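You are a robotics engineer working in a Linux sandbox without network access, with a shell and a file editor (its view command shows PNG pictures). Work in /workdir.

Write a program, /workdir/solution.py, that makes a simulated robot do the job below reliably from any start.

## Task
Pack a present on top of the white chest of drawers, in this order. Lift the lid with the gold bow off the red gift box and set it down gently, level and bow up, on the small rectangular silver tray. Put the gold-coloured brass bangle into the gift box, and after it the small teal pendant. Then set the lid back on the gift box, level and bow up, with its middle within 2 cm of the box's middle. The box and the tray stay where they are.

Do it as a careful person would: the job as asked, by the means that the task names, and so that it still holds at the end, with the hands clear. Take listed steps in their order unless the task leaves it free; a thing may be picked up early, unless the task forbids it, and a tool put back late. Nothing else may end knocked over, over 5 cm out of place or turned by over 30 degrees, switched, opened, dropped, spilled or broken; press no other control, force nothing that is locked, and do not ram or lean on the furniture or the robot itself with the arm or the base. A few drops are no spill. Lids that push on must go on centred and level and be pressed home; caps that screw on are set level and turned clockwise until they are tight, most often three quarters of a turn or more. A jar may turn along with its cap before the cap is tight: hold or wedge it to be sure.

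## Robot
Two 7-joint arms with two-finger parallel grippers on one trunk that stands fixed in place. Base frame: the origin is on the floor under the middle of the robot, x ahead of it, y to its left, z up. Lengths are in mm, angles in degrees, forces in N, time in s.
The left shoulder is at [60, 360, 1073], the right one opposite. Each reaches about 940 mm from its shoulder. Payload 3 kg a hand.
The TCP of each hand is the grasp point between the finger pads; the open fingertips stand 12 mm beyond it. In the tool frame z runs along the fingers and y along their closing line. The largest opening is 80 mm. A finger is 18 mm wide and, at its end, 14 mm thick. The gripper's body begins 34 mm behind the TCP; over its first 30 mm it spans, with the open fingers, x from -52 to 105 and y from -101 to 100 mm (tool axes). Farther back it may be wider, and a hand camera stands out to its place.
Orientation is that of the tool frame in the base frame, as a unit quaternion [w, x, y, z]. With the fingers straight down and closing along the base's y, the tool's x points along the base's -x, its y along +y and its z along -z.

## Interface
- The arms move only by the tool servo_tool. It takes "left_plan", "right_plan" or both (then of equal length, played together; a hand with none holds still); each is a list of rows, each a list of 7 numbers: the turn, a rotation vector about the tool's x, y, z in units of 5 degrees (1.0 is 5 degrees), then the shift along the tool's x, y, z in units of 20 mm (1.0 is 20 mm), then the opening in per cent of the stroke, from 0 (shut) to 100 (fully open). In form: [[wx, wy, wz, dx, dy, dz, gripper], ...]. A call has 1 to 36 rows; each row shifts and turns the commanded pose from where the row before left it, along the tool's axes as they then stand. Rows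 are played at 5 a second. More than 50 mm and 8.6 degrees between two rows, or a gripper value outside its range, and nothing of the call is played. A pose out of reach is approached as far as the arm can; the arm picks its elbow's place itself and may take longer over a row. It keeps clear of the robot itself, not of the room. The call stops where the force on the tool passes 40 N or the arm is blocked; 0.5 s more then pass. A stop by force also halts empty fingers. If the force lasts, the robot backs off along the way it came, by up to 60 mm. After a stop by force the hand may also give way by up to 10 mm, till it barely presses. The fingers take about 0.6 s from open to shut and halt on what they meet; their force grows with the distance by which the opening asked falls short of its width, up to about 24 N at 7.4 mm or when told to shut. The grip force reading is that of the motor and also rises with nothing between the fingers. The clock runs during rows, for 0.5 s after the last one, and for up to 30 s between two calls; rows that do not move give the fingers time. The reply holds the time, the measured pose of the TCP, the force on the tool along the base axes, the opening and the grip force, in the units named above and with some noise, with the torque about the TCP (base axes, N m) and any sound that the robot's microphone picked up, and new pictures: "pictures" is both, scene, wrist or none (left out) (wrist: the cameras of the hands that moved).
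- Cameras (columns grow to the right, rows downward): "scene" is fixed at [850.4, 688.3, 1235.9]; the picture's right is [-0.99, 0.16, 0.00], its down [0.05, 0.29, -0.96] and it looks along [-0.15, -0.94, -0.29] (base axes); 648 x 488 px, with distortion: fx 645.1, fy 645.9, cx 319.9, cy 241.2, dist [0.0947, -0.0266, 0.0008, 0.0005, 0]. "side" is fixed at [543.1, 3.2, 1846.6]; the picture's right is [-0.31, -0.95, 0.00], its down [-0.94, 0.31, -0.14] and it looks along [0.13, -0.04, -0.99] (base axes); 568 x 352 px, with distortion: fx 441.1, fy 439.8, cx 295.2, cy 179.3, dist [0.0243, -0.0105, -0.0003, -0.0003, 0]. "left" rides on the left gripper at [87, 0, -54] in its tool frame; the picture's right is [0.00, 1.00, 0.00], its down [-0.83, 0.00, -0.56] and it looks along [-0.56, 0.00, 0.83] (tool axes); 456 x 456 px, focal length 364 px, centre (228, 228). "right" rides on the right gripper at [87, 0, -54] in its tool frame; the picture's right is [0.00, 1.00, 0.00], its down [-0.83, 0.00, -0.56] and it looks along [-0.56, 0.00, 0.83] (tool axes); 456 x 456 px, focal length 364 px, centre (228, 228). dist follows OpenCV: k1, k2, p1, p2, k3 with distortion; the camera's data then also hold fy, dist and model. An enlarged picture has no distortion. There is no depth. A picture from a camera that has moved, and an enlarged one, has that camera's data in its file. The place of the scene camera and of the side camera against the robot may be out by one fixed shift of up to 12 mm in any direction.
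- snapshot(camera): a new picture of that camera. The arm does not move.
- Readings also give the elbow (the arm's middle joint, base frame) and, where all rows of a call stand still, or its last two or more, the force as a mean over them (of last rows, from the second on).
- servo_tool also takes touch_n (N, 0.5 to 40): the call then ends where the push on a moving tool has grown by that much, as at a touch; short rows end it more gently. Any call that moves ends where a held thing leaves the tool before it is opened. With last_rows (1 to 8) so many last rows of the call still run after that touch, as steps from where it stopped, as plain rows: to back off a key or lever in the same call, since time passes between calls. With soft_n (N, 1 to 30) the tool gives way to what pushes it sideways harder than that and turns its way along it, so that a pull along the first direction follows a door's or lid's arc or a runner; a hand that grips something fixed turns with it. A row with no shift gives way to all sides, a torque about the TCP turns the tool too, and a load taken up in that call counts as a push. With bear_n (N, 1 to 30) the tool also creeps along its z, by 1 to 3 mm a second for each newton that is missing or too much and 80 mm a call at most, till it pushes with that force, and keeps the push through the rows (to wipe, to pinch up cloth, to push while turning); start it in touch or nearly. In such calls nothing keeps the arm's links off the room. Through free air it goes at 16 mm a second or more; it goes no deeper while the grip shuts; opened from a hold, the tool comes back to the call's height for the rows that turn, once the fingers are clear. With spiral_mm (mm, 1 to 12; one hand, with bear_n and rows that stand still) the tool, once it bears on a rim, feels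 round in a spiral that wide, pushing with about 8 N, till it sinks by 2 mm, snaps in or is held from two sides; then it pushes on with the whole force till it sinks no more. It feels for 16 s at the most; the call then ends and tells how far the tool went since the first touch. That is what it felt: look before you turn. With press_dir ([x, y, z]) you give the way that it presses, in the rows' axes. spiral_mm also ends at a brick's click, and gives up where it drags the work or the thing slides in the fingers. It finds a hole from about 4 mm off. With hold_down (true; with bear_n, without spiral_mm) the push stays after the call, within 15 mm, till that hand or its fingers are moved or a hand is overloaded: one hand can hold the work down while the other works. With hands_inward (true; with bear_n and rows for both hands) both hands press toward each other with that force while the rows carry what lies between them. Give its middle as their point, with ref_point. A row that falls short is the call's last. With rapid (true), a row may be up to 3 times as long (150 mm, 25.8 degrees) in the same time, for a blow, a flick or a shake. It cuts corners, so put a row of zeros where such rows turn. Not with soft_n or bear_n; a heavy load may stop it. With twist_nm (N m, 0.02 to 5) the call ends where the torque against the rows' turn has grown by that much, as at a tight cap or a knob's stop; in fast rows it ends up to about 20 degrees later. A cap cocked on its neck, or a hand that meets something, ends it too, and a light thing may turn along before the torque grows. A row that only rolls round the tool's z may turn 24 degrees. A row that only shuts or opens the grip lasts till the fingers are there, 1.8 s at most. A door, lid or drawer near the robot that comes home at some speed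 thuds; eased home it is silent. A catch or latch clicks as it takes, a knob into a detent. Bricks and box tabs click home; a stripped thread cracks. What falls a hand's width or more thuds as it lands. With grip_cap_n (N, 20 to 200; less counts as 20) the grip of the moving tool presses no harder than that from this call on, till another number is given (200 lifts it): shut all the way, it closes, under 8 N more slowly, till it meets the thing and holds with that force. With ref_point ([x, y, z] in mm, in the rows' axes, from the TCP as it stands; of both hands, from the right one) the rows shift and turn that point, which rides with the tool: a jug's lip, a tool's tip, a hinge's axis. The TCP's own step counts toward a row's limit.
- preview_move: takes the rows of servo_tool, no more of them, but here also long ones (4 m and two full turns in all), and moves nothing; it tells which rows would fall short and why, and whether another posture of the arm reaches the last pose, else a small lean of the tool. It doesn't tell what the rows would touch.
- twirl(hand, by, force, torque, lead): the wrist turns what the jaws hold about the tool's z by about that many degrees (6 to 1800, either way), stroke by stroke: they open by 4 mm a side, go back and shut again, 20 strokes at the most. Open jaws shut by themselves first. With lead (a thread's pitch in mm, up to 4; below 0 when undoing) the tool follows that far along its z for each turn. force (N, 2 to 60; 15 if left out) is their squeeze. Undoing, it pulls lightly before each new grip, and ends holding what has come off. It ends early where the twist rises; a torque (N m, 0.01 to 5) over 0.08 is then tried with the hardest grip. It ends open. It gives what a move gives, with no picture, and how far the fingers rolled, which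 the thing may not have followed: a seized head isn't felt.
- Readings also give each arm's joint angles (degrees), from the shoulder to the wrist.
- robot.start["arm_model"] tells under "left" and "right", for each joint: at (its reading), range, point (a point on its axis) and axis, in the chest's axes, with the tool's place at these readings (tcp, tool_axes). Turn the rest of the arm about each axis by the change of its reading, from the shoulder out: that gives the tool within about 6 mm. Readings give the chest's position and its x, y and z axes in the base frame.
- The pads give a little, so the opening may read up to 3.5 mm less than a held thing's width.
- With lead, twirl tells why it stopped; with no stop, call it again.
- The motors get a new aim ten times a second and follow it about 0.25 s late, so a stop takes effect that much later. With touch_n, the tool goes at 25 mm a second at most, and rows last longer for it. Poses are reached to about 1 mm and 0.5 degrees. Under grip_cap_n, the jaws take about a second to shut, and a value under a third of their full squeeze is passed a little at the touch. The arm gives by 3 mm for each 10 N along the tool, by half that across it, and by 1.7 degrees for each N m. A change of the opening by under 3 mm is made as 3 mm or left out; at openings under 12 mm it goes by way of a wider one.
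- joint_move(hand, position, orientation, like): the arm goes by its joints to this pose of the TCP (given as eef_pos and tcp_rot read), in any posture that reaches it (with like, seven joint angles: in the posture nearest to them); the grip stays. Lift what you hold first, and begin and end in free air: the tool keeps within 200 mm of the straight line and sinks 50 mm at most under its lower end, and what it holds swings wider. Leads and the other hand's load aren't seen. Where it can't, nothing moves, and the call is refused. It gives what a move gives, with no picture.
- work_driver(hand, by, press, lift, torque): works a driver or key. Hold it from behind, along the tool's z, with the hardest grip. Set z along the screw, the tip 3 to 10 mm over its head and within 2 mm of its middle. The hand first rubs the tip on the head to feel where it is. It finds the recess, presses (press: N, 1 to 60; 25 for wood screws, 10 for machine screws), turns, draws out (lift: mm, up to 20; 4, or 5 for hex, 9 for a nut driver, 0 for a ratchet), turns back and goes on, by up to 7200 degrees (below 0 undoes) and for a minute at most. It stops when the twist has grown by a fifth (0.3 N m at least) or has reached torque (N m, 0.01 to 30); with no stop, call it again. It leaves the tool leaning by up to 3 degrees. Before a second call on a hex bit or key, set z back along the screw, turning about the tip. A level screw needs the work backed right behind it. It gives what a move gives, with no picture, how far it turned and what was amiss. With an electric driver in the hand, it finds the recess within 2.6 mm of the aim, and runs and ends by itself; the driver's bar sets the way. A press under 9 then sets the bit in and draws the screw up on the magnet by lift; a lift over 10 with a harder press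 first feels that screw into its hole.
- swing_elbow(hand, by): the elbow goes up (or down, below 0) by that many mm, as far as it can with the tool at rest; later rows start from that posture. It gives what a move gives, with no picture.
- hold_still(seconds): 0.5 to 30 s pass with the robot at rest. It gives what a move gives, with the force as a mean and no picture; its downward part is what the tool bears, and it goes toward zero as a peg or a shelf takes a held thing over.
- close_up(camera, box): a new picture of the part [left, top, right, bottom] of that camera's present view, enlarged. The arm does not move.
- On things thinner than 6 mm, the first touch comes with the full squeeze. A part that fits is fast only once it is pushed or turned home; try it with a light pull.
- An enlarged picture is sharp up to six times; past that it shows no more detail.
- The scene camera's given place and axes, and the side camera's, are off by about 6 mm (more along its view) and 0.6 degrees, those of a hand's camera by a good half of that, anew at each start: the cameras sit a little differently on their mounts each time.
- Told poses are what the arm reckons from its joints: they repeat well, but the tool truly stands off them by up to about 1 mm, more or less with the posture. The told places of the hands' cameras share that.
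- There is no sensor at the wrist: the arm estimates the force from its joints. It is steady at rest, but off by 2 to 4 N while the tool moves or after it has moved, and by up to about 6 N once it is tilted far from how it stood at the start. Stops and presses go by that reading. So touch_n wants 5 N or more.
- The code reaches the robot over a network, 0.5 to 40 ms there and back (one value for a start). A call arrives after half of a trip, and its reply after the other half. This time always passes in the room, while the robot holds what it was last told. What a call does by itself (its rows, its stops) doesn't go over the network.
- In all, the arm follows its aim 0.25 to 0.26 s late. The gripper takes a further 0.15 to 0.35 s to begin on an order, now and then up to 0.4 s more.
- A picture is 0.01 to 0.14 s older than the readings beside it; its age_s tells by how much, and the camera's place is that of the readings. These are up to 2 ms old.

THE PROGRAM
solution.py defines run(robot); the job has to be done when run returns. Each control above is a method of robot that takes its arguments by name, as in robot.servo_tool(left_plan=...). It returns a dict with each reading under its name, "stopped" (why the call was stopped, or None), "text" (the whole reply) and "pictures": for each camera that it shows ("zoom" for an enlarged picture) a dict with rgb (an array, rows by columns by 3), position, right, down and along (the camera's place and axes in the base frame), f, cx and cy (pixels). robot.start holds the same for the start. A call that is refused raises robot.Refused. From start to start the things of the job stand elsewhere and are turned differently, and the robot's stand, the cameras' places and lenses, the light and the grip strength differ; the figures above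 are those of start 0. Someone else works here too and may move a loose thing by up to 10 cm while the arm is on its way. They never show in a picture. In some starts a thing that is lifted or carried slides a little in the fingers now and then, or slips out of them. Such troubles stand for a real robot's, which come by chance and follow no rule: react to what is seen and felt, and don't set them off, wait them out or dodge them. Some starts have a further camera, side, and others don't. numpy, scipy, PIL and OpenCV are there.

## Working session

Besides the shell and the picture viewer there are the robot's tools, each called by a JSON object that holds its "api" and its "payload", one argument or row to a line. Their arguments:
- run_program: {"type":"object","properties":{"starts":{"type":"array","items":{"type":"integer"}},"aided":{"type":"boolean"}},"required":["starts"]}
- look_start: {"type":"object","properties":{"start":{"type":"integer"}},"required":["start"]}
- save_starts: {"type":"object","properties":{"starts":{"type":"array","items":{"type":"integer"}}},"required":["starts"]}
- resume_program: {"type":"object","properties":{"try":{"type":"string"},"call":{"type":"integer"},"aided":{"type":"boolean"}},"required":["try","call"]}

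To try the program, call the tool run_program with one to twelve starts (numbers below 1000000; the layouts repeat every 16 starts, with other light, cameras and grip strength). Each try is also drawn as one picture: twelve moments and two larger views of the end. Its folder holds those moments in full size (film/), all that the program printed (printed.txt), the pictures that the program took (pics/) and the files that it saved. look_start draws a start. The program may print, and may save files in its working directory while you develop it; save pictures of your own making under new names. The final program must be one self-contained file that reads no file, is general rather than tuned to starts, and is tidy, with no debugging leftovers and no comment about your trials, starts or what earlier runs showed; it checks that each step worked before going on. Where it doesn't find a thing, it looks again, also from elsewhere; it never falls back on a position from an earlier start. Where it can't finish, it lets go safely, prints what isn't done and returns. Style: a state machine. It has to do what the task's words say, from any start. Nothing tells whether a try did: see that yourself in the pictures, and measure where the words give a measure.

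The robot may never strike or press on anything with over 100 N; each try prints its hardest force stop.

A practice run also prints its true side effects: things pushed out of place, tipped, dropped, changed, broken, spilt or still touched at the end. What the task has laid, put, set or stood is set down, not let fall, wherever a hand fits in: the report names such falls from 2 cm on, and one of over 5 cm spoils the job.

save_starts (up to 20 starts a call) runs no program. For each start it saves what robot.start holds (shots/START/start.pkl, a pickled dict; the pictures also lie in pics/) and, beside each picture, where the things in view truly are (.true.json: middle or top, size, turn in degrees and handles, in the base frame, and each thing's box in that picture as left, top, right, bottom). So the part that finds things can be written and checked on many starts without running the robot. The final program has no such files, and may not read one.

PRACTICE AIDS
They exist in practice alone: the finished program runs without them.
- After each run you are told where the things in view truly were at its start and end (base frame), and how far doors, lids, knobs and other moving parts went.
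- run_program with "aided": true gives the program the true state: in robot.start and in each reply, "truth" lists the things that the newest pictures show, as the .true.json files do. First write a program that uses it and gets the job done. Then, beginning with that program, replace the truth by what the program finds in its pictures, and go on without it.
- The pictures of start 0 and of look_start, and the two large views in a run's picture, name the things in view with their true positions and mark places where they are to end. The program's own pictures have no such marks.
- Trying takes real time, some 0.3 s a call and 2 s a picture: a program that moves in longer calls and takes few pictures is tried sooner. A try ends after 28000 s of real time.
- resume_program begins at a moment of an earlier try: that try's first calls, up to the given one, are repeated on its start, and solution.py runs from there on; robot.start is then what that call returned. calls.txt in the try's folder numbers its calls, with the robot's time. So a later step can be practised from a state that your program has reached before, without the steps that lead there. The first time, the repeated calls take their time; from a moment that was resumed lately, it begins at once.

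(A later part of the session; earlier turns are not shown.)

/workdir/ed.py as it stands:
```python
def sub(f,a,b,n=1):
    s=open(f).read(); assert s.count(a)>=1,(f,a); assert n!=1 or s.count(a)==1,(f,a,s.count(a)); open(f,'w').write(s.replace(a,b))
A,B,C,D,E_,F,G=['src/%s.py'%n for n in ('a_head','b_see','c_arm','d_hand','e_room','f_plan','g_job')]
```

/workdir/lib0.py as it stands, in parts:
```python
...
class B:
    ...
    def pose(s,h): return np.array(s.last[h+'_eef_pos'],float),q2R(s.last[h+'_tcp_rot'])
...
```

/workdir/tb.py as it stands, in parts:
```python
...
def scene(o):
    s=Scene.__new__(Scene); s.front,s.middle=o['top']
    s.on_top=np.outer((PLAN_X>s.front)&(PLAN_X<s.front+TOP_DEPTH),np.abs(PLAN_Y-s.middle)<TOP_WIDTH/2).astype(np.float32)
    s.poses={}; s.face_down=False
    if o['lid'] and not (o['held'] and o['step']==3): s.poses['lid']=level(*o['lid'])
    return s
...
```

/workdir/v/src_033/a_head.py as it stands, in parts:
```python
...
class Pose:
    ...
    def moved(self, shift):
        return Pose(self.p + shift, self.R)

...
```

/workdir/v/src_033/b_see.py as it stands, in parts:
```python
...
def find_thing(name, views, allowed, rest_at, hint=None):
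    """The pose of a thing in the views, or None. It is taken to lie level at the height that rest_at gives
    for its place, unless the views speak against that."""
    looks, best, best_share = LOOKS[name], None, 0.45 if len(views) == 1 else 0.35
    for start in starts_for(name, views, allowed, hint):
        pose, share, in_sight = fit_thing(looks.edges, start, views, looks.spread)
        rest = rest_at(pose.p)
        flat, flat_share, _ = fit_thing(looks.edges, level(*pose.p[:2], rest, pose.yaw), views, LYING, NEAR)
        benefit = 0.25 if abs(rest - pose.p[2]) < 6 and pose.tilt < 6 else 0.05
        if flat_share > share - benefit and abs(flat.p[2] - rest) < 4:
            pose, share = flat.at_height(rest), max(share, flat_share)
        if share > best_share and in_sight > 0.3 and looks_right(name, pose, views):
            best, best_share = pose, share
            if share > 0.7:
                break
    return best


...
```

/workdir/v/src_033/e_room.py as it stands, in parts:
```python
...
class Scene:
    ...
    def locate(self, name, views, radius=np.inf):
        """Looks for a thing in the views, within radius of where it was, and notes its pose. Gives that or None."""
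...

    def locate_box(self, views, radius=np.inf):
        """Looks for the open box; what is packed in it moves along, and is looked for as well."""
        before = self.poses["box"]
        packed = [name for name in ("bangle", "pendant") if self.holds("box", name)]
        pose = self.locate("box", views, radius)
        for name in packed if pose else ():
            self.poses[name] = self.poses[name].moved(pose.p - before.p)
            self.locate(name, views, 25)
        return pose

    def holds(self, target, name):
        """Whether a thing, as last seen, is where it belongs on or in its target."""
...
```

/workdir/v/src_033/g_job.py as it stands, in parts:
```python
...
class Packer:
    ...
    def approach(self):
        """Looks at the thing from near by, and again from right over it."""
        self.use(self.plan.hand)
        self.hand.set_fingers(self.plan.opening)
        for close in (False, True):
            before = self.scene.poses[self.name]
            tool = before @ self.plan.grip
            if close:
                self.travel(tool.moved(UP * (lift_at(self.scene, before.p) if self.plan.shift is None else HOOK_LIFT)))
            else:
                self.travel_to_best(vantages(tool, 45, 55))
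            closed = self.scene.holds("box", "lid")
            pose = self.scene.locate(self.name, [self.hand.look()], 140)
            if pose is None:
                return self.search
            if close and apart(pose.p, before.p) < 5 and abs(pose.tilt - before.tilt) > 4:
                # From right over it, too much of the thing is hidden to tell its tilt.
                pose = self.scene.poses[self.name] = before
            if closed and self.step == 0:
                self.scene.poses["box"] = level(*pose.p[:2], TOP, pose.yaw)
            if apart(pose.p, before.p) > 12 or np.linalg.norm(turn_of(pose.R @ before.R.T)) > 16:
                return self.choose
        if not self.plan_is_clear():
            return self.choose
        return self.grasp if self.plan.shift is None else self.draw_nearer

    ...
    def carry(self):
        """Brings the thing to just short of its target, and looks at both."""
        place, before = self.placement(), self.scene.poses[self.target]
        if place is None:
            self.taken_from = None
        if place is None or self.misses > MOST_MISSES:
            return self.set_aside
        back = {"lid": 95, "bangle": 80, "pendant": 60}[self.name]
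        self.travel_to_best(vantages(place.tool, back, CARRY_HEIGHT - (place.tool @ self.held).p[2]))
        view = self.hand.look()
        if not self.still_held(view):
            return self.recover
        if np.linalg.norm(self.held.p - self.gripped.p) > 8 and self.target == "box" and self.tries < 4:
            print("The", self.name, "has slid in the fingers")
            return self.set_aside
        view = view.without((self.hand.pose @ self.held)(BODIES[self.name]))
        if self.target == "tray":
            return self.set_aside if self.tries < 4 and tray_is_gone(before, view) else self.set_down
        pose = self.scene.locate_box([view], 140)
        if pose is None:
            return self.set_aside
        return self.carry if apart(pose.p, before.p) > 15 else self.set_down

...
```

```bash
cd /workdir && cat src/c_arm.py src/d_hand.py src/f_plan.py; cat rec.py; cat build.sh; cat replay.py
```

```text
# ---------------------------------------------------------------- the arms' shape and reach

def beads(a, b, radius, spacing):
    """Spheres (x, y, z, radius) along a line."""
    a, b = np.array([*a, radius], float), np.array([*b, radius], float)
    return np.linspace(a, b, int(np.linalg.norm(a - b) / spacing) + 2)


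def hand_spheres():
    """The gripper's body, the block and the camera beside it, and the flange."""
    parts = [beads((x, -92, z), (x, 92, z), 10, 9)
             for x, z in ((-10, -44), (10, -44), (-16, -62), (16, -62), (-20, -82), (20, -82))]
    parts += [beads((x, -25, z), (x, 25, z), 3, 6) for x in (-49, -35) for z in (-47, -64, -81)]
    parts += [beads((0, -70, -100), (0, 70, -100), 33, 20), beads((0, 0, -120), (0, 0, -160), 46, 20),
              beads((0, -62, -128), (0, 62, -128), 38, 20), beads((30, 0, -94), (85, 0, -72), 8, 9),
              beads((92, -5, -66), (92, 5, -66), 20, 10)]
    return np.vstack(parts)


def finger_spheres(opening):
    profile = [(2, 10), (12, 10), (12, -5), (24, -23), (24, -34)]
    one = np.vstack([beads((x, a[0], a[1]), (x, b[0], b[1]), 2, 4)
                     for a, b in zip(profile, profile[1:]) for x in (-7.5, 7.5)])
    one[:, 1] += opening / 2
    return np.vstack([one, one * [1, -1, 1, 1]])


HAND_SPHERES = hand_spheres()
STRETCHED = 36.0


class Arm:
    """One arm's kinematics, from the model that the robot gives of itself."""

    def __init__(self, hand, start):
        model = start["arm_model"][hand]
        chest = Pose(start["chest position"], np.array(start["chest axes"], float).T)
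        self.hand = hand
        self.zero = np.array(model["at"], float)
        self.low, self.high = np.array(model["range"], float).T
        self.points = chest(np.array(model["point"], float))
        self.axes = np.array(model["axis"], float) @ chest.R.T
        self.axes /= np.linalg.norm(self.axes, axis=1, keepdims=True)
        self.tool = chest @ Pose(model["tcp"], Rotation.from_matrix(
            np.array(model["tool_axes"], float).T).as_matrix())
        self.shoulder = self.points[0]
        self.forearm, self.wrist = self._link_spheres()

    def _link_spheres(self):
        """Forearm and wrist at the model's own joint angles. The forearm bows to the inner side."""
        centre, back = self.points[5], -self.tool.R[:, 2]
        along = self.axes[4] * np.sign(self.axes[4] @ (centre - self.points[3]))
        inner = np.cross(along, back)
        inner *= SIDE[self.hand] / np.linalg.norm(inner)
        forearm = np.vstack([
            beads(centre + 45 * inner, centre + 66 * inner, 53, 20),
            beads(centre + 90 * inner - 30 * along, centre + 85 * inner - 130 * along, 40, 25),
            beads(centre + 55 * inner - 170 * along, centre + 25 * inner - 205 * along, 45, 25),
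            beads(centre - 230 * along, centre - 330 * along, 58, 35)])
        top = self.points[6] + back * ((centre - self.points[6]) @ back)
        wrist = np.vstack([beads(centre - 15 * inner, centre + 20 * inner, 50, 20),
                           beads(centre - 12 * inner, top - 12 * inner, 48, 25),
                           beads(top - 40 * back, top + 50 * back, 48, 25)])
        return forearm, wrist

    def links(self, q):
        """How each link has moved from where the model has it."""
        moves, move = [], Pose(np.zeros(3))
        for point, axis, angle in zip(self.points, self.axes, q - self.zero):
            R = turn(axis * angle)
            move = move @ Pose(point - R @ point, R)
            moves.append(move)
        return moves

    def solve(self, q, goal, rounds=25):
        """The joint angles nearest to q that put the tool at goal, or None. A joint at its end stays there."""
        q = np.array(q, float)
        if np.linalg.norm(goal.p - self.shoulder) > 980:
            return None
        for _ in range(rounds):
            moves = self.links(q)
            tool = moves[-1] @ self.tool
            twist = cv2.Rodrigues(goal.R @ tool.R.T)[0].ravel()
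            error = np.concatenate([goal.p - tool.p, 300 * twist])
            if np.linalg.norm(error) < 0.5:
                return q if q[3] > STRETCHED else None
            axes = np.array([m.R @ a for m, a in zip(moves, self.axes)])
            points = np.array([m(p) for m, p in zip(moves, self.points)])
            J = np.vstack([np.cross(axes, tool.p - points).T, 300 * axes.T])
            for _ in range(2):
                step = np.degrees(J.T @ np.linalg.solve(J @ J.T + 20 * np.eye(6), error))
                J *= np.where(step > 0, q < self.high, q > self.low)
            q = np.clip(q + step * 25 / max(np.abs(step).max(), 25), self.low, self.high)
        return None

    def slack(self, q):
        """How far the nearest joint is from its end, the stretched elbow counting as one."""
        return min(np.min(q - self.low) - 8, np.min(self.high - q) - 8, q[3] - STRETCHED)

    def spheres(self, q):
        moves = self.links(q)
        return np.vstack([placed(moves[4], self.forearm), placed(moves[5], self.wrist)])


def placed(pose, spheres):
    return np.column_stack([pose(spheres[:, :3]), spheres[:, 3]])


# ---------------------------------------------------------------- moving a hand

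FAST, CAREFUL, SLOW = (40.0, 8.0), (20.0, 5.0), (7.0, 2.0)
FEEL = 9.0


class Setback(Exception):
    """A move was cut short, or there is no clear way for it."""


class Hand:
    """One arm with its gripper and its camera."""

    def __init__(self, robot, name):
        self.robot, self.name = robot, name
        self.arm = Arm(name, robot.start)
        self.mount = MOUNT
        self.asked = STROKE
        self.easy_posture = None
        self.read(robot.start)
        self.first_view = View(robot.start["pictures"][name], self.pose, self.opening)

    def read(self, reply):
        w, x, y, z = reply[self.name + "_tcp_rot"]
        self.pose = Pose(reply[self.name + "_eef_pos"], Rotation.from_quat([x, y, z, w]).as_matrix())
        self.joints = np.array(reply[self.name + "_joint angles"], float)
        self.opening = float(reply[self.name + "_opening"])

    def play(self, poses, **options):
        """Goes through the poses, one row each, and gives the last reply."""
        rows = []
        for a, b in zip([self.pose] + poses, poses):
            step = a.inverse() @ b
            rows.append([float(v) for v in (*turn_of(step.R) / 5, *step.p / 20, 100 * self.asked / STROKE)])
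        for first in range(0, len(rows), 36):
            reply = self.robot.servo_tool(**{self.name + "_plan": rows[first:first + 36]}, **options)
            self.read(reply)
            if reply["stopped"]:
                break
        return reply

    def move(self, goal, pace=FAST):
        reply = self.play(self.pose.steps_to(goal, *pace))
        if reply["stopped"]:
            raise Setback(reply["stopped"])

    def lower(self, goal, beyond=FEEL, via=()):
        """Feels its way to goal and up to `beyond` lower, slowly at the end. Tells whether it touched."""
        stops, poses = [self.pose, *via], []
        for a, b in zip(stops, via):
            poses += a.steps_to(b, 2.2, 2.0) + [b]
        near = goal.moved(UP * min(3.0, stops[-1].p[2] - goal.p[2]))
        poses += stops[-1].steps_to(near, 2.2, 2.0) + near.steps_to(goal.moved(-UP * beyond), 0.7, 2.0)
        return bool(self.play(poses, touch_n=6.0)["stopped"])

    def press(self, goal):
        """Pushes slowly and firmly toward goal."""
        self.play(self.pose.steps_to(goal, 0.8, 1.0), touch_n=20.0)

    def unwind(self):
        """Brings a wound-up shoulder or wrist back to its easy posture. The tool needs free air all round."""
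        if np.any(np.abs(self.joints - self.easy_posture)[[0, 2, 4]] > (45, 45, 90)):
            x, y, z, w = Rotation.from_matrix(self.pose.R).as_quat().tolist()
            self.read(self.robot.joint_move(hand=self.name, position=self.pose.p.tolist(), orientation=[w, x, y, z],
                                            like=self.easy_posture.tolist()))

    def rise(self, by):
        self.move(self.pose.moved(UP * by), SLOW)

    def set_fingers(self, opening):
        self.asked = float(np.clip(opening, 0, STROKE))
        self.play([self.pose] * 2)

    def look(self):
        picture = self.play([self.pose], pictures="wrist")["pictures"][self.name]
        return View(picture, self.pose, self.opening, self.mount)


# ---------------------------------------------------------------- planning

LEANS = (15, 20, 25, 30, 35, 39, 42, 45, 50)
ROOMY, TIGHT = 14.0, 4.0
EASY_REACH = 790.0

# The fingers' opening on the way in, as asked for the grip and as it then reads; the best lean.
Grip = namedtuple("Grip", "entry squeeze width lean")
GRIPS = {"lid": Grip(38.0, 0.0, 17.0, 33), "bangle": Grip(12.0, 44.0, 33.0, 28), "pendant": Grip(37.0, 0.0, 24.6, 18)}
KNOT_GRIP, RING_GRIP, DISC_GRIP, DISC_RELEASE = 46.0, 4.5, 1.5, 6.5
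HOOK_DEPTH, HOOK_LIFT = 9.0, 15.0

CARRY_HEIGHT, HOVER, SHORT = TOP + BOX_HEIGHT + 16.0, 20.0, 12.0

Station = namedtuple("Station", "score tool joints")


def at_box(scene, place):
    return "box" in scene.poses and apart(place, scene.poses["box"].p) < 70


def lift_at(scene, place):
    """How far the hand goes straight up and down over a thing at this place."""
    return max(HOVER, CARRY_HEIGHT - place[2] if at_box(scene, place) else 0)


class Space:
    """How clear of everything a hand stays. Its fingers and their load may touch the things in touched."""

    def __init__(self, scene, opening, touched=(), load=None):
        carried = () if load is None else (load[0],)
        self.front = scene.front
        self.for_body, self.for_tips = scene.tree(carried), scene.tree((*carried, *touched))
        self.tips, self.load = finger_spheres(opening), load
        if load is not None:
            underside = BODIES[load[0]][BODIES[load[0]][:, 2] < 1]
            self.tips = np.vstack([self.tips, np.insert(load[1](underside), 3, 1.0, axis=1)])

    def gap(self, tree, spheres):
        x, _, z, radius = spheres.T
        things = tree.query(spheres[:, :3], distance_upper_bound=radius.max() + 30)[0]
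        wall = self.front + TOP_DEPTH - x
        cabinet = np.hypot(np.maximum(self.front + CABINET_BEHIND_FRONT - x, 0), np.maximum(CABINET_UNDERSIDE - z, 0))
        return np.min(np.minimum.reduce([things, wall, cabinet]) - radius)

    def clearance(self, arm, joints, tool):
        """The least gap, that of the fingers counting double as their place is better known.
        A load that is not well over the top counts as tight."""
        body = np.vstack([arm.spheres(joints), placed(tool, HAND_SPHERES)])
        most = np.clip(tool(self.load[1].p)[0] - self.front, TIGHT + 1, 30) if self.load else 30
        return min(most, np.min(body[:, 2] - body[:, 3]) - TOP, self.gap(self.for_body, body),
                   2 * self.gap(self.for_tips, placed(tool, self.tips)))

    def along(self, arm, joints, poses, enough=TIGHT):
        """The least clearance on the straight ways between the poses, or the first that is under enough."""
        least = np.inf
        for a, b in zip(poses, poses[1:]):
            for tool in a.steps_to(b, 18, 6):
                joints = arm.solve(joints, tool)
                least = -np.inf if joints is None else min(least, self.clearance(arm, joints, tool))
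                if least < enough:
                    return least
        return least

    def rate(self, arm, joints, tool, cost, lift):
        """A station, scored by its clearance, also when lifted, and by how easily the arm stands there; or None."""
        askew, gap = abs(wrap(tool_heading(tool) - heading_of(tool.p - arm.shoulder))), np.inf
        for pose in (tool.moved(UP * lift), tool) if lift else (tool,):
            joints = arm.solve(joints, pose) if askew < 100 else None
            if joints is None or arm.slack(joints) < 0:
                return None
            gap = min(gap, self.clearance(arm, joints, pose))
            if gap < TIGHT:
                return None
        # A wrist that is bent backward makes the arm wind itself up.
        ease = 0.4 * min(arm.slack(joints), 25) - 0.1 * askew - max(askew - 75, 0) - max(-joints[5], 0)
        return Station(gap - 2 * max(ROOMY - gap, 0) + ease - cost, tool, joints)

    def best(self, arm, joints, options, lift=0.0):
        """The best station among options, which are (tool pose, cost); or None."""
        stations = filter(None, (self.rate(arm, joints, tool, cost, lift) for tool, cost in options))
        return max(stations, key=lambda station: station.score, default=None)

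    def headroom(self, arm, joints, tool, wanted):
        """The height to which the tool can rise and keep the wanted clearance."""
        z = tool.p[2]
        while z < TOP + 220 and self.along(arm, joints, [tool.at_height(z), tool.at_height(z + 8)], wanted) >= wanted:
            z += 8
        return z

    def route(self, arm, joints, start, goal):
        """The lowest and straightest roomy way to goal as a list of poses, else the clearest, else None.
        At each end it goes straight up as far as there is room, and out from under the cabinet if need be."""
        there = arm.solve(joints, goal)
        if there is None:
            return None
        now = self.clearance(arm, joints, start) - 1
        wanted = min(ROOMY, now, self.clearance(arm, there, goal) - 1)
        tops = self.headroom(arm, joints, start, wanted), self.headroom(arm, there, goal, wanted)
        base = min(max(start.p[2], goal.p[2]), TOP + 110)
        ways = []
        for rise, *shifts in product((0, 12, 25, 45, 70, 110), (0, 80, 170), (0, 80, 170)):
            legs = []
            for end, top, shift in zip((start, goal), tops, shifts):
                up = end.at_height(np.clip(base + rise, end.p[2], top))
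                out = up.moved([-shift, 0, 0])
                legs.append([end, up, out, out.at_height(max(base + rise, end.p[2])) if shift else out])
            way = distinct(legs[0]) + distinct(legs[1])[::-1]
            ways.append((6 * rise + sum(np.linalg.norm(a.p - b.p) for a, b in zip(way, way[1:])), way))
        best, best_gap = None, min(TIGHT - 2, now)
        for _, way in sorted(ways, key=lambda item: item[0]):
            gap = self.along(arm, joints, way, best_gap + 1 if best else best_gap)
            if gap >= best_gap + bool(best):
                best, best_gap = way[1:], gap
                if gap >= wanted:
                    break
        return best


def distinct(poses):
    """The poses without those that lie where the one before does."""
    return poses[:1] + [b for a, b in zip(poses, poses[1:]) if np.linalg.norm(a.p - b.p) > 1]


def tool_heading(tool):
    return heading_of(tool.R[:, 1]) + 90.0


def tip_depth(lean):
    """How far the fingertips reach under the TCP."""
    return FINGER_HALF * np.sin(np.radians(lean)) + FINGER_TIP * np.cos(np.radians(lean))


def grips(name, lean):
    """Tool poses in a thing's frame, with their costs: they hold the lid by its knot, the bangle from
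    inside, and the pendant by its rim, clear of its eye."""
    axes, spins = leaning(0, lean), np.arange(0, 360, 7.5)
    if name == "lid":
        place, costs = UP * KNOT_GRIP - 4.5 * axes[:, 2], {LOOP_TURN / 2: 0, LOOP_TURN / 2 + 180: 0}
    elif name == "bangle":
        # The more they lean, the sooner the fingers meet the box's rim.
        place, costs = (-2, 0, RING_GRIP + tip_depth(lean)), dict.fromkeys(spins, max(lean - 35, 0))
    else:
        place = (0, 0, DISC_GRIP + tip_depth(lean))
        costs = {spin: max(abs(wrap(spin, 180)) - 35, 0) ** 2 / 40 for spin in spins}
    return [(level(0, 0, 0, spin) @ Pose(place, axes), cost) for spin, cost in costs.items()]


def free_spots(scene, name):
    """A few places on the top with room for a thing, between the arms and where any lean suits them."""
    grid = corners(scene.front + np.arange(75.0, 290.0, 15.0), scene.middle + np.arange(-360.0, 361.0, 15.0), (TOP,))
    room = scene.tree([name]).query(grid + UP * 5)[0] - np.linalg.norm(BODIES[name][:, :2], axis=1).max()
    cost = np.hypot(grid[:, 0] - EASY_REACH, grid[:, 1] / 2) - 4 * np.minimum(room, 45) + 1000 * (room < 0)
    spots = []
    for spot in grid[np.argsort(cost)]:
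        if len(spots) < 4 and all(apart(spot, other) > 40 for other in spots):
            spots.append(spot)
    return spots


def seats(scene, name, target):
    """The poses in which a thing may be let go at its target, with their costs."""
    if target == "top":
        return [(level(*spot, yaw), 3 * rank) for rank, spot in enumerate(free_spots(scene, name))
                for yaw in range(0, 360, 20)]
    if target == "tray":
        # Turned against the tray, the lid bridges the tray's rims and lies level.
        base, height = "tray", TRAY_HEIGHT
        costs = {yaw: abs(yaw % 90 - 45) / 10 for yaw in range(0, 360, 5) if 20 <= yaw % 90 <= 70}
    elif name == "lid":
        base, height, costs = "box", LID_SEAT, dict.fromkeys(range(0, 360, 90), 0)
    elif name == "bangle":
        base, height, costs = "box", BOX_FLOOR, dict.fromkeys(np.arange(0, 360, 7.5), 0)
    else:
        base, height, costs = "bangle", BOX_FLOOR + DISC_RELEASE, dict.fromkeys(range(0, 360, 10), 0)
    pose = scene.poses[base]
    return [(level(*pose.p[:2], TOP + height, pose.yaw + yaw), cost) for yaw, cost in costs.items()]


def nesting(tool, held):
    """Tool poses that seat a lid on a box that is a few mm off: its near corner dips past the box's rim
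    and is drawn in till the box lies in it; then the lid is levelled. The last pose is the seat."""
    lid, rim = tool @ held, BOX_HEIGHT - LID_SEAT
    out = min((toward(lid.yaw + angle) for angle in range(45, 360, 90)), key=lambda way: way @ tool.R[:, 2])
    dipped = Pose(lid.p + UP * (rim + 3), turn(8 * np.cross(UP, out)) @ lid.R)
    way = (dipped.moved(4.5 * out + 8 * UP), dipped.moved(4.5 * out), dipped.moved(-4 * out),
           lid.moved(-5.5 * out + UP * (rim - 5)), lid.moved(-5.5 * out))
    return [pose @ held.inverse() for pose in way]


def vantages(tool, back, rise):
    """Tool poses behind and over tool from which to look at its place, with their costs."""
    return [(tool.moved(UP * (rise + higher) - (back + farther) * toward(tool_heading(tool))),
             0.3 * abs(higher) + 0.4 * abs(farther))
            for higher in (-30, -15, 0, 12, 25, 40, 60) for farther in (-30, -15, 0, 15, 30)]


def touched_at(target):
    return (target, "bangle", "pendant") if target == "box" else (target,)


def beneath(scene, name):
    """The thing and what it lies on or in."""
    return [other for other, pose in scene.poses.items()
            if other == name or other in ("box", "tray") and apart(pose.p, scene.poses[name].p) < 30]


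def best_place(scene, arm, joints, name, held, target):
    """The best station at which to let go of a thing that has the pose held in the tool's frame; or None.
    The hand feels its way into the box, so at a pinch it will do if the way is clear to a little short of there."""
    space = Space(scene, GRIPS[name].width, touched_at(target), (name, held))
    options = seats(scene, name, target)
    for short in (0.0, SHORT) if target == "box" and name != "lid" else (0.0,):
        tools = [(seat.moved(UP * short) @ held.inverse(), cost + 2 * short) for seat, cost in options]
        station = space.best(arm, joints, tools, lift_at(scene, options[0][0].p) - short)
        if station:
            return station._replace(tool=station.tool.moved(-UP * short))
    return None


# A hand, its pose in the thing's frame and its opening on the way in; for a drag, the shift.
Plan = namedtuple("Plan", "score hand grip opening shift")


def best_transfer(scene, hands, name, target, busy=None):
    """The hand and grip that best take a thing from where it lies to its target, or None."""
    space, pose = Space(scene, GRIPS[name].entry, beneath(scene, name)), scene.poses[name]
    options = []
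    for hand, lean in product(hands, LEANS):
        pick = space.best(hand.arm, hand.joints, [(pose @ grip, cost) for grip, cost in grips(name, lean)],
                          lift_at(scene, pose.p))
        if pick:
            options.append((pick, hand, 4 * (hand is busy) - 0.3 * abs(lean - GRIPS[name].lean)))
    best = None
    for pick, hand, bonus in sorted(options, key=lambda option: -option[0].score - option[2]):
        if best and best.score >= pick.score + bonus:
            break
        grip = pose.inverse() @ pick.tool
        place = best_place(scene, hand.arm, pick.joints, name, grip.inverse(), target)
        if place and not (best and best.score >= place.score + bonus):
            best = Plan(min(pick.score, place.score) + bonus, hand, grip, GRIPS[name].entry, None)
    return best


def best_relay(scene, hands, name, target):
    """How to move a thing that no one grip takes to its target to a free spot from which one does."""
    later = scene.with_pose(name, level(*free_spots(scene, name)[0]))
    return best_transfer(later, hands, name, target) and best_transfer(scene, hands, name, "top")


def best_drag(scene, hands, least):
    """How to draw a bangle that is hard to reach nearer with one or both fingertips hooked into it; or None.
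    Both the drag and the transfer after it have to score over least."""
    ring, options = scene.poses["bangle"], []
    for opening, aside, reach in ((0.0, 0, 24), (STROKE, 47, 26.5), (STROKE, -47, 26.5)):
        space = Space(scene, opening, ["bangle"])
        for hand, lean in product(hands, LEANS[3:-1]):
            c, s, _ = toward(lean)
            heel = FINGER_TIP * s - FINGER_HALF * c - HOOK_DEPTH * s / c
            hook = Pose((-reach - heel, aside, RING_HEIGHT - HOOK_DEPTH + tip_depth(lean)), leaning(0, lean))
            hooks = [(level(*ring.p, heading) @ hook, 0) for heading in range(-70, 60, 5)]
            station = space.best(hand.arm, hand.joints, hooks, HOOK_LIFT)
            if station:
                options.append((station, hand, opening))
    for station, hand, opening in sorted(options, key=lambda option: -option[0].score)[:6]:
        space, plans = Space(scene, opening, load=("bangle", station.tool.inverse() @ ring)), []
        for swerve, length in product((0, -25, 25), (65, 100)):
            shift = -length * toward(tool_heading(station.tool) + swerve)
            gap = space.along(hand.arm, station.joints, [station.tool, station.tool.moved(shift)])
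            score, later = min(station.score, 2 * gap), scene.with_pose("bangle", ring.moved(shift))
            after = gap >= TIGHT and score > least and best_transfer(later, [hand], "bangle", "box")
            if after and after.score > least:
                plans.append(Plan(0.7 * score + 0.3 * after.score, hand, ring.inverse() @ station.tool, opening, shift))
        if plans:
            return max(plans, key=lambda plan: plan.score)
    return None


import builtins as _b, traceback as _tb, time as _t
_LOG = open("trace.txt", "w")
Pose.__repr__ = lambda self: "[%.1f, %.1f, %.1f] yaw %.1f tilt %.1f" % (*self.p, wrap(self.yaw), self.tilt)


def _note(*a):
    _b.print(*a, file=_LOG, flush=True)


def print(*a):
    _note("PRINT", *a)
    _b.print(*a)


class _Recorder:
    def __init__(self, robot):
        self._r, self.start, self.Refused = robot, robot.start, robot.Refused
        self.log = [("start", {}, robot.start)]

    def __getattr__(self, name):
        def call(**kw):
            reply = getattr(self._r, name)(**kw)
            self.log.append((name, kw, reply))
            h = kw.get("hand") or ("left" if "left_plan" in kw else "right")
            _note("      #%d %s t=%.0f n=%d %s op %.1f F%s q%s %s%s" % (
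                len(self.log) - 1, h[0], reply["time_s"], len(kw.get(h + "_plan", "")), reply[h + "_eef_pos"], reply[h + "_opening"],
                [round(x) for x in reply[h + "_ft_force"]], [round(x) for x in reply[h + "_joint angles"]],
                "PIC " if reply.get("pictures") else "", "STOP " + reply["stopped"] if reply["stopped"] else ""))
            if reply.get("truth") and reply.get("pictures"):
                _note("        truth", [(t["name"].split()[-1], t.get("centre"), t.get("yaw"), t.get("foot_top_z")) for t in reply["truth"]
                                 if t["name"] in ("box lid", "gift box", "brass bangle", "teal resin pendant")])
            return reply
        return call


def _wrap(cls, name, after):
    f = getattr(cls, name)

    def g(self, *a, **k):
        if after is None:
            _note("STATE", name, self.step)
        r = f(self, *a, **k)
        if after:
            _note("   ", name, after(self, a, r))
        return r
    setattr(cls, name, g)


for _n in "survey choose approach draw_nearer grasp free_lid pick_up leave_box carry set_down check set_aside recover search finish give_up".split():
    _wrap(Packer, _n, None)
_fits = []
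_fit0 = fit_thing


def fit_thing(*a):
    r = _fit0(*a)
    _fits.append(r)
    return r


def _last(n=2):
    out = "nfit %d " % len(_fits) + " | ".join("%s %.2f %.2f" % f for f in _fits[-n:])
    _fits.clear()
    return out


_wrap(Scene, "locate", lambda s, a, r: "%s -> %s   %s" % (a[0], r, _last()))
_wrap(Packer, "still_held", lambda s, a, r: "%s held %s   %s" % (r, s.held.p.round(1), _last()))
_bt = best_transfer
_big = box_is_gone


def box_is_gone(*a):
    r = _big(*a)
    _note("    box_is_gone", r, _last(1))
    return r


def best_transfer(scene, hands, name, *a):
    r = _bt(scene, hands, name, *a)
    t = r and scene.poses[name] @ r.grip
    _note("    plan", name, r and "%s score %.0f lean %.0f head %.0f" % (r.hand.name, r.score, 180 - t.tilt, wrap(tool_heading(t))))
    return r


def run(robot):
    import pickle
    r = _Recorder(robot)
    resumed = robot.start["time_s"] > 5
    if resumed:
        _note("resumed", list(robot.start))
        z = [[0, 0, 0, 0, 0, 0, 100]]
        r.start = {**robot.start, **robot.servo_tool(left_plan=z, right_plan=z, pictures="wrist")}
        if "arm_model" not in r.start:
            r.start["arm_model"] = pickle.load(open("/workdir/runs/014_start52/log.pkl", "rb"))[0][2]["arm_model"]
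        r.log[0] = ("start", {}, r.start)
    p = Packer(r)
    if resumed:
        for h in p.hands:
            h.easy_posture = h.joints
        p.unfold = p.survey
    try:
        p.run()
    except Exception:
        _note(_tb.format_exc())
        raise
    finally:
        pickle.dump(r.log, open("log.pkl", "wb"))
#!/bin/bash
cd /workdir
if [ "$1" = final ]; then cat src/*.py > solution.py; else cat src/*.py rec.py > solution.py; fi
python3 -m py_compile solution.py && wc -l solution.py
# replay(run, upto): runs the run's own solution against its log; gives the namespace and the packer as it stood
import pickle,os,tempfile
class Stop(BaseException): pass
def replay(run,upto,own=True,stop_at=None):
    L=pickle.load(open(run+'/log.pkl','rb')); src=open(run+'/solution.py' if own else 'solution.py').read()
    src=src.split('\nimport builtins as _b')[0]; ns={}; exec(src,ns)
    class Rob:
        Refused=type('R',(Exception,),{}); start=L[0][2]; k=0
        def servo_tool(s,**kw):
            if s.k>=upto: raise Stop
            s.k+=1; return L[s.k][2]
    rob=Rob(); P=ns['Packer'](rob)
    if L[0][2]['time_s']>5:
        P.unfold=P.survey
        for h in P.hands: h.easy_posture=h.joints
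    if stop_at:
        f=getattr(ns['Packer'],stop_at)
        def g(s,*a):
            if rob.k>=upto: raise Stop
            return f(s,*a)
        setattr(ns['Packer'],stop_at,g)
    try: P.run()
    except Stop: pass
    return ns,P,L
```

```bash
cd /workdir && cat ed.py; grep -v '^      #' runs/033_start147/trace.txt | cut -c1-230 | sed -n 1,200p
```

```text
def sub(f,a,b,n=1):
    s=open(f).read(); assert s.count(a)>=1,(f,a); assert n!=1 or s.count(a)==1,(f,a,s.count(a)); open(f,'w').write(s.replace(a,b))
A,B,C,D,E_,F,G=['src/%s.py'%n for n in ('a_head','b_see','c_arm','d_hand','e_room','f_plan','g_job')]
STATE survey 0
    locate lid -> [803.2, -75.2, 860.0] yaw -0.2 tilt 0.0   nfit 2 [801.7, -75.1, 865.6] yaw -0.2 tilt 1.1 0.95 1.00 | [803.2, -75.2, 860.5] yaw -0.2 tilt 0.0 0.77 1.00
    locate tray -> [752.0, 62.0, 860.0] yaw 8.0 tilt 0.0   nfit 0 
    locate bangle -> [836.9, -182.7, 860.0] yaw 0.0 tilt 0.0   nfit 2 [836.9, -182.7, 860.3] yaw -5.0 tilt 0.4 0.82 1.00 | [836.9, -182.7, 860.1] yaw -6.3 tilt 0.0 0.83 1.00
    locate pendant -> [667.5, -110.4, 860.0] yaw 45.8 tilt 0.0   nfit 2 [667.6, -110.7, 859.2] yaw 0.9 tilt 0.0 0.71 1.00 | [667.5, -110.4, 860.0] yaw 0.8 tilt 0.0 0.71 1.00
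STATE choose 0
    plan lid right score 31 lean 20 head 3
STATE approach 0
    locate lid -> [800.7, -73.5, 866.0] yaw -0.1 tilt 0.0   nfit 2 [800.8, -73.6, 866.0] yaw -0.1 tilt 0.3 0.78 1.00 | [800.7, -73.5, 866.0] yaw -0.1 tilt 0.0 0.79 1.00
    locate lid -> [800.2, -73.2, 866.0] yaw -0.2 tilt 0.0   nfit 2 [800.1, -74.0, 865.9] yaw -0.1 tilt 3.2 0.74 0.76 | [800.2, -73.2, 865.8] yaw -0.2 tilt 0.0 0.77 0.77
STATE grasp 0
STATE pick_up 0
    still_held True held [-14.9   0.1  46.9]   nfit 2 [801.9, -73.3, 908.1] yaw 2.1 tilt 0.6 0.93 0.49 | [801.9, -73.3, 908.1] yaw 2.1 tilt 0.6 0.93 0.49
STATE leave_box 0
    still_held True held [-14.9   0.1  46.9]   nfit 2 [766.7, -75.3, 907.9] yaw 2.1 tilt 0.5 0.96 0.56 | [766.7, -75.3, 907.9] yaw 2.1 tilt 0.5 0.96 0.56
    box_is_gone False nfit 1 [801.8, -73.6, 860.4] yaw 0.9 tilt 0.0 1.00 0.46
STATE carry 0
    still_held True held [-15.    0.   46.9]   nfit 2 [669.0, 16.7, 907.9] yaw 27.8 tilt 0.4 0.96 0.71 | [669.0, 16.7, 907.9] yaw 27.8 tilt 0.4 0.96 0.72
STATE set_down 0
    still_held True held [-14.9   0.1  46.9]   nfit 2 [752.6, 62.4, 889.3] yaw 27.7 tilt 0.2 0.99 0.71 | [752.6, 62.4, 889.3] yaw 27.7 tilt 0.2 0.99 0.71
STATE check 0
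    locate lid -> [751.9, 62.8, 869.0] yaw 28.0 tilt 0.0   nfit 2 [752.0, 62.8, 869.1] yaw 28.0 tilt 0.2 0.74 1.00 | [751.9, 62.8, 869.1] yaw 28.0 tilt 0.0 0.75 1.00
STATE choose 0
    plan bangle right score 26 lean 20 head 8
STATE approach 1
    locate bangle -> [835.9, -181.6, 860.0] yaw 0.1 tilt 0.0   nfit 2 [836.0, -181.6, 860.5] yaw -1.1 tilt 0.8 0.84 1.00 | [835.9, -181.6, 860.3] yaw -1.9 tilt 0.0 0.84 1.00
    locate bangle -> [835.2, -181.3, 860.0] yaw 0.0 tilt 0.0   nfit 2 [835.4, -181.3, 859.4] yaw -0.0 tilt 0.5 0.95 0.68 | [835.2, -181.3, 859.4] yaw -0.5 tilt 0.0 0.95 0.68
STATE grasp 1
STATE pick_up 1
    still_held True held [-4.4  0.  18.3]   nfit 2 [835.5, -181.7, 879.7] yaw 0.5 tilt 0.3 0.93 0.55 | [835.5, -181.7, 879.7] yaw 0.5 tilt 0.3 0.93 0.55
STATE carry 1
    still_held True held [-4.7 -0.  18.7]   nfit 2 [726.5, -42.2, 907.6] yaw -29.8 tilt 0.5 0.92 0.55 | [726.5, -42.2, 907.6] yaw -29.8 tilt 0.5 0.92 0.55
    locate box -> [801.1, -74.4, 860.0] yaw 0.9 tilt 0.0   nfit 2 [801.1, -74.4, 860.5] yaw 0.9 tilt 0.0 0.99 0.57 | [801.1, -74.4, 860.5] yaw 0.9 tilt 0.0 0.99 0.57
STATE set_down 1
    still_held True held [-4.7 -0.  18.7]   nfit 2 [800.9, -73.9, 907.8] yaw -30.1 tilt 0.3 0.95 0.55 | [801.0, -74.0, 907.8] yaw -30.1 tilt 0.3 0.96 0.55
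STATE check 1
    locate box -> [802.0, -73.3, 860.0] yaw 0.9 tilt 0.0   nfit 2 [802.0, -73.3, 860.5] yaw 0.9 tilt 0.0 1.00 1.00 | [802.0, -73.3, 860.5] yaw 0.9 tilt 0.0 1.00 1.00
    locate bangle -> [803.5, -75.1, 864.0] yaw -28.8 tilt 0.0   nfit 2 [804.3, -75.3, 866.7] yaw -34.9 tilt 3.2 0.82 1.00 | [803.5, -75.1, 864.7] yaw -33.1 tilt 0.0 0.82 1.00
    locate bangle -> [803.5, -75.1, 864.0] yaw -28.8 tilt 0.0   nfit 2 [804.3, -75.3, 866.7] yaw -27.3 tilt 3.2 0.80 1.00 | [803.5, -75.1, 864.7] yaw -25.8 tilt 0.0 0.84 1.00
STATE choose 1
    plan pendant right score 33 lean 15 head 16
STATE approach 2
    locate pendant -> [667.7, -109.2, 860.0] yaw 51.4 tilt 0.0   nfit 2 [667.7, -109.2, 859.7] yaw 48.9 tilt 0.0 1.00 1.00 | [667.7, -109.2, 859.9] yaw 51.4 tilt 0.0 1.00 1.00
    locate pendant -> [667.8, -108.6, 860.0] yaw 51.5 tilt 0.0   nfit 2 [667.6, -108.7, 859.6] yaw 53.8 tilt 0.0 1.00 1.00 | [667.8, -108.6, 859.9] yaw 56.5 tilt 0.0 1.00 1.00
STATE grasp 2
STATE pick_up 2
    still_held True held [-4.2  0.  15.5]   nfit 2 [667.2, -108.4, 879.3] yaw 51.5 tilt 0.0 0.81 0.78 | [667.2, -108.4, 879.3] yaw 51.5 tilt 0.0 0.81 0.78
STATE carry 2
    still_held True held [-4.1 -0.  15.4]   nfit 2 [746.5, -55.7, 908.7] yaw 11.0 tilt 0.1 1.00 0.78 | [746.5, -55.7, 908.7] yaw 11.0 tilt 0.1 1.00 0.78
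    locate box -> [801.7, -73.2, 860.0] yaw 0.8 tilt 0.0   nfit 2 [801.7, -73.2, 860.1] yaw 0.8 tilt 0.0 1.00 0.74 | [801.7, -73.2, 860.1] yaw 0.8 tilt 0.0 1.00 0.74
    locate bangle -> [803.3, -75.1, 864.0] yaw -28.8 tilt 0.0   nfit 2 [803.1, -75.1, 864.2] yaw -28.2 tilt 1.6 0.94 0.99 | [803.3, -75.1, 864.2] yaw -28.3 tilt 0.0 0.97 1.00
STATE set_down 2
    still_held True held [-4.2 -0.1 15.5]   nfit 2 [803.4, -75.3, 907.9] yaw 11.2 tilt 0.2 1.00 0.78 | [803.4, -75.3, 907.9] yaw 11.2 tilt 0.2 1.00 0.78
STATE check 2
    locate box -> [802.1, -73.3, 860.0] yaw 1.0 tilt 0.0   nfit 2 [802.1, -73.3, 860.3] yaw 1.0 tilt 0.0 1.00 1.00 | [802.1, -73.3, 860.3] yaw 1.0 tilt 0.0 1.00 1.00
    locate bangle -> [804.2, -75.9, 864.0] yaw -28.8 tilt 0.0   nfit 2 [804.1, -75.7, 865.3] yaw -30.7 tilt 3.2 0.86 1.00 | [804.2, -75.9, 864.8] yaw -30.2 tilt 0.0 0.84 1.00
    locate pendant -> [802.9, -74.9, 864.0] yaw 12.9 tilt 0.0   nfit 2 [802.7, -74.8, 862.3] yaw 11.4 tilt 0.3 0.97 1.00 | [802.9, -74.9, 863.8] yaw 12.9 tilt 0.0 0.97 1.00
    locate pendant -> [802.9, -74.9, 864.0] yaw 8.6 tilt 0.0   nfit 2 [802.7, -74.8, 862.0] yaw 12.1 tilt 0.0 0.97 1.00 | [802.9, -74.9, 863.8] yaw 13.6 tilt 0.0 0.95 1.00
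STATE choose 2
    plan lid right score 36 lean 15 head 31
STATE approach 3
    locate lid -> [752.0, 62.9, 869.0] yaw 28.0 tilt 0.0   nfit 2 [752.1, 62.9, 869.0] yaw 28.0 tilt 0.3 0.73 1.00 | [752.0, 62.9, 869.1] yaw 28.0 tilt 0.0 0.73 1.00
    locate lid -> [751.1, 63.1, 869.0] yaw 27.9 tilt 0.0   nfit 2 [751.3, 62.8, 867.6] yaw 27.9 tilt 2.6 0.72 0.73 | [751.1, 63.1, 868.8] yaw 27.9 tilt 0.0 0.63 0.72
STATE grasp 3
STATE pick_up 3
    still_held True held [-10.4   0.3  50.2]   nfit 2 [751.8, 64.2, 888.0] yaw 30.4 tilt 0.7 0.97 0.73 | [751.8, 64.2, 888.0] yaw 30.4 tilt 0.7 0.97 0.73
STATE carry 3
    still_held True held [-10.6   0.3  50.2]   nfit 2 [707.7, -76.1, 907.6] yaw 1.2 tilt 0.4 1.00 0.73 | [707.7, -76.1, 907.6] yaw 1.2 tilt 0.4 1.00 0.73
    locate box -> [801.6, -73.0, 860.0] yaw 0.9 tilt 0.0   nfit 2 [801.6, -73.0, 860.5] yaw 0.9 tilt 0.0 1.00 0.47 | [801.6, -73.0, 860.5] yaw 0.9 tilt 0.0 1.00 0.47
    locate bangle -> [803.8, -75.2, 876.5] yaw -28.9 tilt 0.8   nfit 2 [803.8, -75.2, 876.5] yaw -26.3 tilt 0.8 0.87 0.47 | [803.5, -75.2, 864.4] yaw -26.4 tilt 0.0 0.81 0.50
    locate pendant -> [803.1, -74.5, 864.0] yaw -85.4 tilt 0.0   nfit 2 [803.0, -74.5, 864.6] yaw 9.3 tilt 0.0 0.90 0.62 | [803.1, -74.5, 864.0] yaw 9.6 tilt 0.0 0.90 0.62
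STATE set_down 3
    still_held True held [-10.7   0.3  50.3]   nfit 2 [801.0, -72.9, 907.6] yaw 1.1 tilt 0.1 0.98 0.48 | [801.0, -72.9, 907.6] yaw 1.2 tilt 0.2 0.98 0.48
STATE check 3
    locate lid -> [801.3, -72.4, 866.0] yaw 1.3 tilt 0.0   nfit 2 [801.3, -72.4, 865.7] yaw 1.4 tilt 0.2 0.79 1.00 | [801.3, -72.4, 865.8] yaw 1.3 tilt 0.0 0.79 1.00
STATE choose 3
    plan lid right score 29 lean 30 head 5
STATE approach 0
    locate lid -> [801.3, -72.3, 866.0] yaw 1.3 tilt 0.0   nfit 2 [801.4, -72.4, 865.9] yaw 1.3 tilt 0.3 0.82 1.00 | [801.3, -72.3, 866.0] yaw 1.3 tilt 0.0 0.82 1.00
    locate lid -> [801.4, -72.2, 866.0] yaw 1.2 tilt 0.0   nfit 2 [801.3, -72.3, 865.9] yaw 1.3 tilt 0.2 0.73 0.71 | [801.4, -72.2, 865.9] yaw 1.2 tilt 0.0 0.73 0.71
STATE grasp 0
STATE pick_up 0
    still_held True held [-23.6   0.7  43.9]   nfit 2 [801.4, -74.1, 907.8] yaw 0.2 tilt 0.1 1.00 0.45 | [801.4, -74.1, 907.8] yaw 0.2 tilt 0.2 1.00 0.45
STATE leave_box 0
    still_held True held [-23.6   0.6  43.9]   nfit 2 [766.4, -77.2, 908.0] yaw 0.1 tilt 0.3 1.00 0.36 | [766.4, -77.2, 908.0] yaw 0.1 tilt 0.3 1.00 0.36
    box_is_gone False nfit 1 [801.9, -73.5, 860.5] yaw 0.8 tilt 0.0 1.00 0.42
STATE carry 0
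    still_held True held [-23.5   0.5  43.9]   nfit 2 [671.3, 11.1, 907.9] yaw 27.8 tilt 0.9 0.99 0.53 | [671.3, 11.1, 907.9] yaw 27.8 tilt 0.9 0.99 0.53
STATE set_down 0
    still_held True held [-23.4   0.6  43.7]   nfit 2 [752.5, 62.2, 889.3] yaw 28.4 tilt 0.4 0.99 0.53 | [752.5, 62.2, 889.3] yaw 28.4 tilt 0.4 0.98 0.52
STATE check 0
    locate lid -> [752.1, 62.2, 869.0] yaw 27.3 tilt 0.0   nfit 2 [752.0, 62.2, 869.4] yaw 27.3 tilt 0.3 0.75 0.99 | [752.1, 62.2, 869.3] yaw 27.3 tilt 0.0 0.75 0.99
STATE choose 0
    plan bangle right score 26 lean 14 head 16
STATE approach 1
    locate bangle -> [804.2, -75.3, 864.0] yaw -28.8 tilt 0.0   nfit 2 [804.2, -75.3, 865.4] yaw -28.1 tilt 3.0 0.88 1.00 | [804.2, -75.3, 864.6] yaw -30.0 tilt 0.0 0.83 1.00
    locate bangle -> [803.1, -75.2, 864.0] yaw -28.9 tilt 0.0   nfit 2 [803.0, -75.4, 863.0] yaw -28.0 tilt 1.0 0.77 0.76 | [803.1, -75.2, 864.0] yaw -28.4 tilt 0.0 0.76 0.75
STATE choose 1
    plan lid right score 37 lean 15 head 31
STATE approach 3
    locate lid -> [752.1, 61.7, 869.0] yaw 27.2 tilt 0.0   nfit 2 [752.2, 61.7, 869.0] yaw 27.2 tilt 0.3 0.72 1.00 | [752.1, 61.7, 869.0] yaw 27.2 tilt 0.0 0.71 1.00
    locate lid -> [751.4, 61.5, 869.0] yaw 27.3 tilt 0.0   nfit 26 [770.4, 23.8, 871.3] yaw 70.2 tilt 2.6 0.00 0.71 | [770.4, 23.8, 860.0] yaw 70.2 tilt 0.0 0.00 0.73
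STATE grasp 3
STATE pick_up 3
    still_held True held [-10.7   0.1  48.7]   nfit 2 [751.9, 62.1, 889.2] yaw 30.9 tilt 0.6 0.98 0.73 | [751.9, 62.1, 889.2] yaw 30.9 tilt 0.6 0.98 0.73
STATE carry 3
    still_held True held [-10.8   0.1  48.7]   nfit 2 [705.9, -74.3, 908.5] yaw 1.3 tilt 0.4 0.99 0.73 | [705.9, -74.3, 908.5] yaw 1.3 tilt 0.4 0.99 0.73
    locate box -> [801.2, -74.0, 860.0] yaw 0.8 tilt 0.0   nfit 2 [801.2, -74.0, 860.4] yaw 0.8 tilt 0.0 1.00 0.47 | [801.2, -74.0, 860.4] yaw 0.8 tilt 0.0 1.00 0.47
    locate bangle -> [803.2, -75.7, 864.0] yaw -28.8 tilt 0.0   nfit 2 [803.2, -75.0, 869.6] yaw -28.7 tilt 3.0 0.91 0.48 | [803.2, -75.7, 864.5] yaw -28.2 tilt 0.0 0.82 0.50
    locate pendant -> [802.7, -75.0, 864.0] yaw -96.5 tilt 0.0   nfit 2 [802.7, -75.0, 864.1] yaw -81.7 tilt 0.0 0.90 0.59 | [802.7, -75.0, 864.0] yaw -81.5 tilt 0.0 0.90 0.61
STATE set_down 3
    still_held True held [-10.9   0.1  48.8]   nfit 2 [801.0, -74.4, 907.9] yaw 0.8 tilt 0.1 1.00 0.47 | [801.0, -74.4, 907.9] yaw 0.8 tilt 0.1 1.00 0.47
STATE check 3
    locate lid -> [802.5, -74.3, 866.0] yaw 0.8 tilt 0.0   nfit 2 [802.6, -74.4, 865.7] yaw 0.8 tilt 0.2 0.79 1.00 | [802.5, -74.3, 865.8] yaw 0.8 tilt 0.0 0.79 1.00
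STATE choose 3
STATE finish 3
PRINT The present is packed.
```

```bash
cd /workdir && python3 - <<'E'
from ed import *
sub(E_,'''    def locate_box(self, views, radius=np.inf):
        """Looks for the open box; what is packed in it moves along, and is looked for as well."""
''','''    def locate_box(self, views, radius=np.inf, inside=True):
        """Looks for the open box. What is packed in it moves along and, with inside, is looked for as well."""
''')
sub(E_,'''            self.poses[name] = self.poses[name].moved(pose.p - before.p)
            self.locate(name, views, 25)
''','''            self.poses[name] = self.poses[name].moved(pose.p - before.p)
            if inside:
                self.locate(name, views, 25)
''')
sub(G,'''        pose = self.scene.locate_box([view], 140)
''','''        pose = self.scene.locate_box([view], 140, inside=self.name != "lid")
''')
sub(G,'''            if pose is None:
                return self.search
            if close and apart''','''            if pose is None:
                return self.search
            if not close and self.name != "lid" and self.scene.holds("box", self.name):
                return self.choose
            if close and apart''')
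sub(B,'''        benefit = 0.25 if abs(rest - pose.p[2]) < 6 and pose.tilt < 6 else 0.05
''','''        benefit = 0.05 if pose.tilt > 6 else 0.25 if abs(rest - pose.p[2]) < 6 else 0.12
''')
E
./build.sh; cat tall.py
```

```text
1806 solution.py
# each logged sighting of lid/bangle/pendant again, with a hint that is 80 mm off
import pickle,re,glob,os,sys,collections,numpy as np
src=''.join(open(f).read() for f in sorted(glob.glob('src/*.py'))); ns={}; exec(src,ns); globals().update(ns)
def tool(r,h):
    w,x,y,z=r[h+'_tcp_rot']; return Pose(r[h+'_eef_pos'],Rotation.from_quat([x,y,z,w]).as_matrix())
C=collections.Counter(); rng=np.random.default_rng(1)
for run in sorted(sum((glob.glob(p) for p in sys.argv[1:]),[])):
    if not os.path.exists(run+'/log.pkl'): continue
    L=pickle.load(open(run+'/log.pkl','rb'))
    if L[0][2]['time_s']>5: continue
    T=open(run+'/trace.txt').read().split('\n'); pics=[]; known={}; items=[]
    for l in T:
        m=re.match(r'\s+#(\d+) (\w) .*PIC',l)
        if m: pics.append((int(m[1]),'left' if m[2]=='l' else 'right'))
        if l.startswith('STATE'): state=l.split()[1]; step=int(l.split()[2])
        m=re.match(r'\s+locate (\w+) -> \[(.*?)\] yaw (\S+)',l)
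        if m:
            p=(*map(float,m[2].split(',')),float(m[3]))
            if m[1] in('lid','bangle','pendant') and len(pics)>6 and pics[-1][0]<200: items.append((m[1],state,step,pics[-6:] if state=='survey' else pics[-1:],p,dict(known)))
            known[m[1]]=p
            if m[1]=='lid' and len(pics)<=8: known['box']=(*p[:2],860,p[3])
    mounts={}
    for h in HANDS:
        own=[k for k,hh in pics[:6] if hh==h]
        mounts[h]=calibrate([View(L[k][2]['pictures'][h],tool(L[k][2],h),L[k][2][h+'_opening']) for k in [0]+own])
    V=lambda ks:[View(L[k][2]['pictures'][h],tool(L[k][2],h),L[k][2][h+'_opening'],mounts[h]) for k,h in ks]
    s=Scene(V(pics[:6]))
    for name,state,step,ks,p,known in items:
        s.poses={n:level(*q) for n,q in known.items()}
        s.poses[name]=level(*(np.array(p[:3])+80*toward(rng.uniform(0,360))),rng.uniform(0,90))
        q=s.locate(name,V(ks),140)
        res='none' if q is None else 'ok' if np.linalg.norm(q.p-p[:3])<3 else 'WRONG'
        C[name,state,res]+=1
        if res!='ok': print(run,ks[-1][0],name,state,step,p,res,q and (q.p.round(1),round(q.tilt),s.face_down),flush=True)
for k in sorted(C): print(k,C[k])
```

```bash
cd /workdir && time python3 tall.py 'runs/033_start14[4-9]' 2>&1 | tail -30
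```

```text
runs/033_start147 103 lid approach 3 (751.1, 63.1, 869.0, 27.9) none None
runs/033_start147 111 bangle carry 3 (803.8, -75.2, 876.5, -28.9) WRONG (array([803.5, -75.2, 864. ]), 0, False)
runs/033_start147 159 lid approach 3 (751.4, 61.5, 869.0, 27.3) none None
('bangle', 'approach', 'ok') 18
('bangle', 'carry', 'WRONG') 1
('bangle', 'carry', 'ok') 13
('bangle', 'check', 'ok') 18
('lid', 'approach', 'none') 2
('lid', 'approach', 'ok') 26
('lid', 'check', 'ok') 14
('pendant', 'approach', 'ok') 14
('pendant', 'carry', 'ok') 8
('pendant', 'check', 'ok') 12
('pendant', 'search', 'ok') 1
real	0m23.088s
user	0m23.360s
sys	0m0.620s
```

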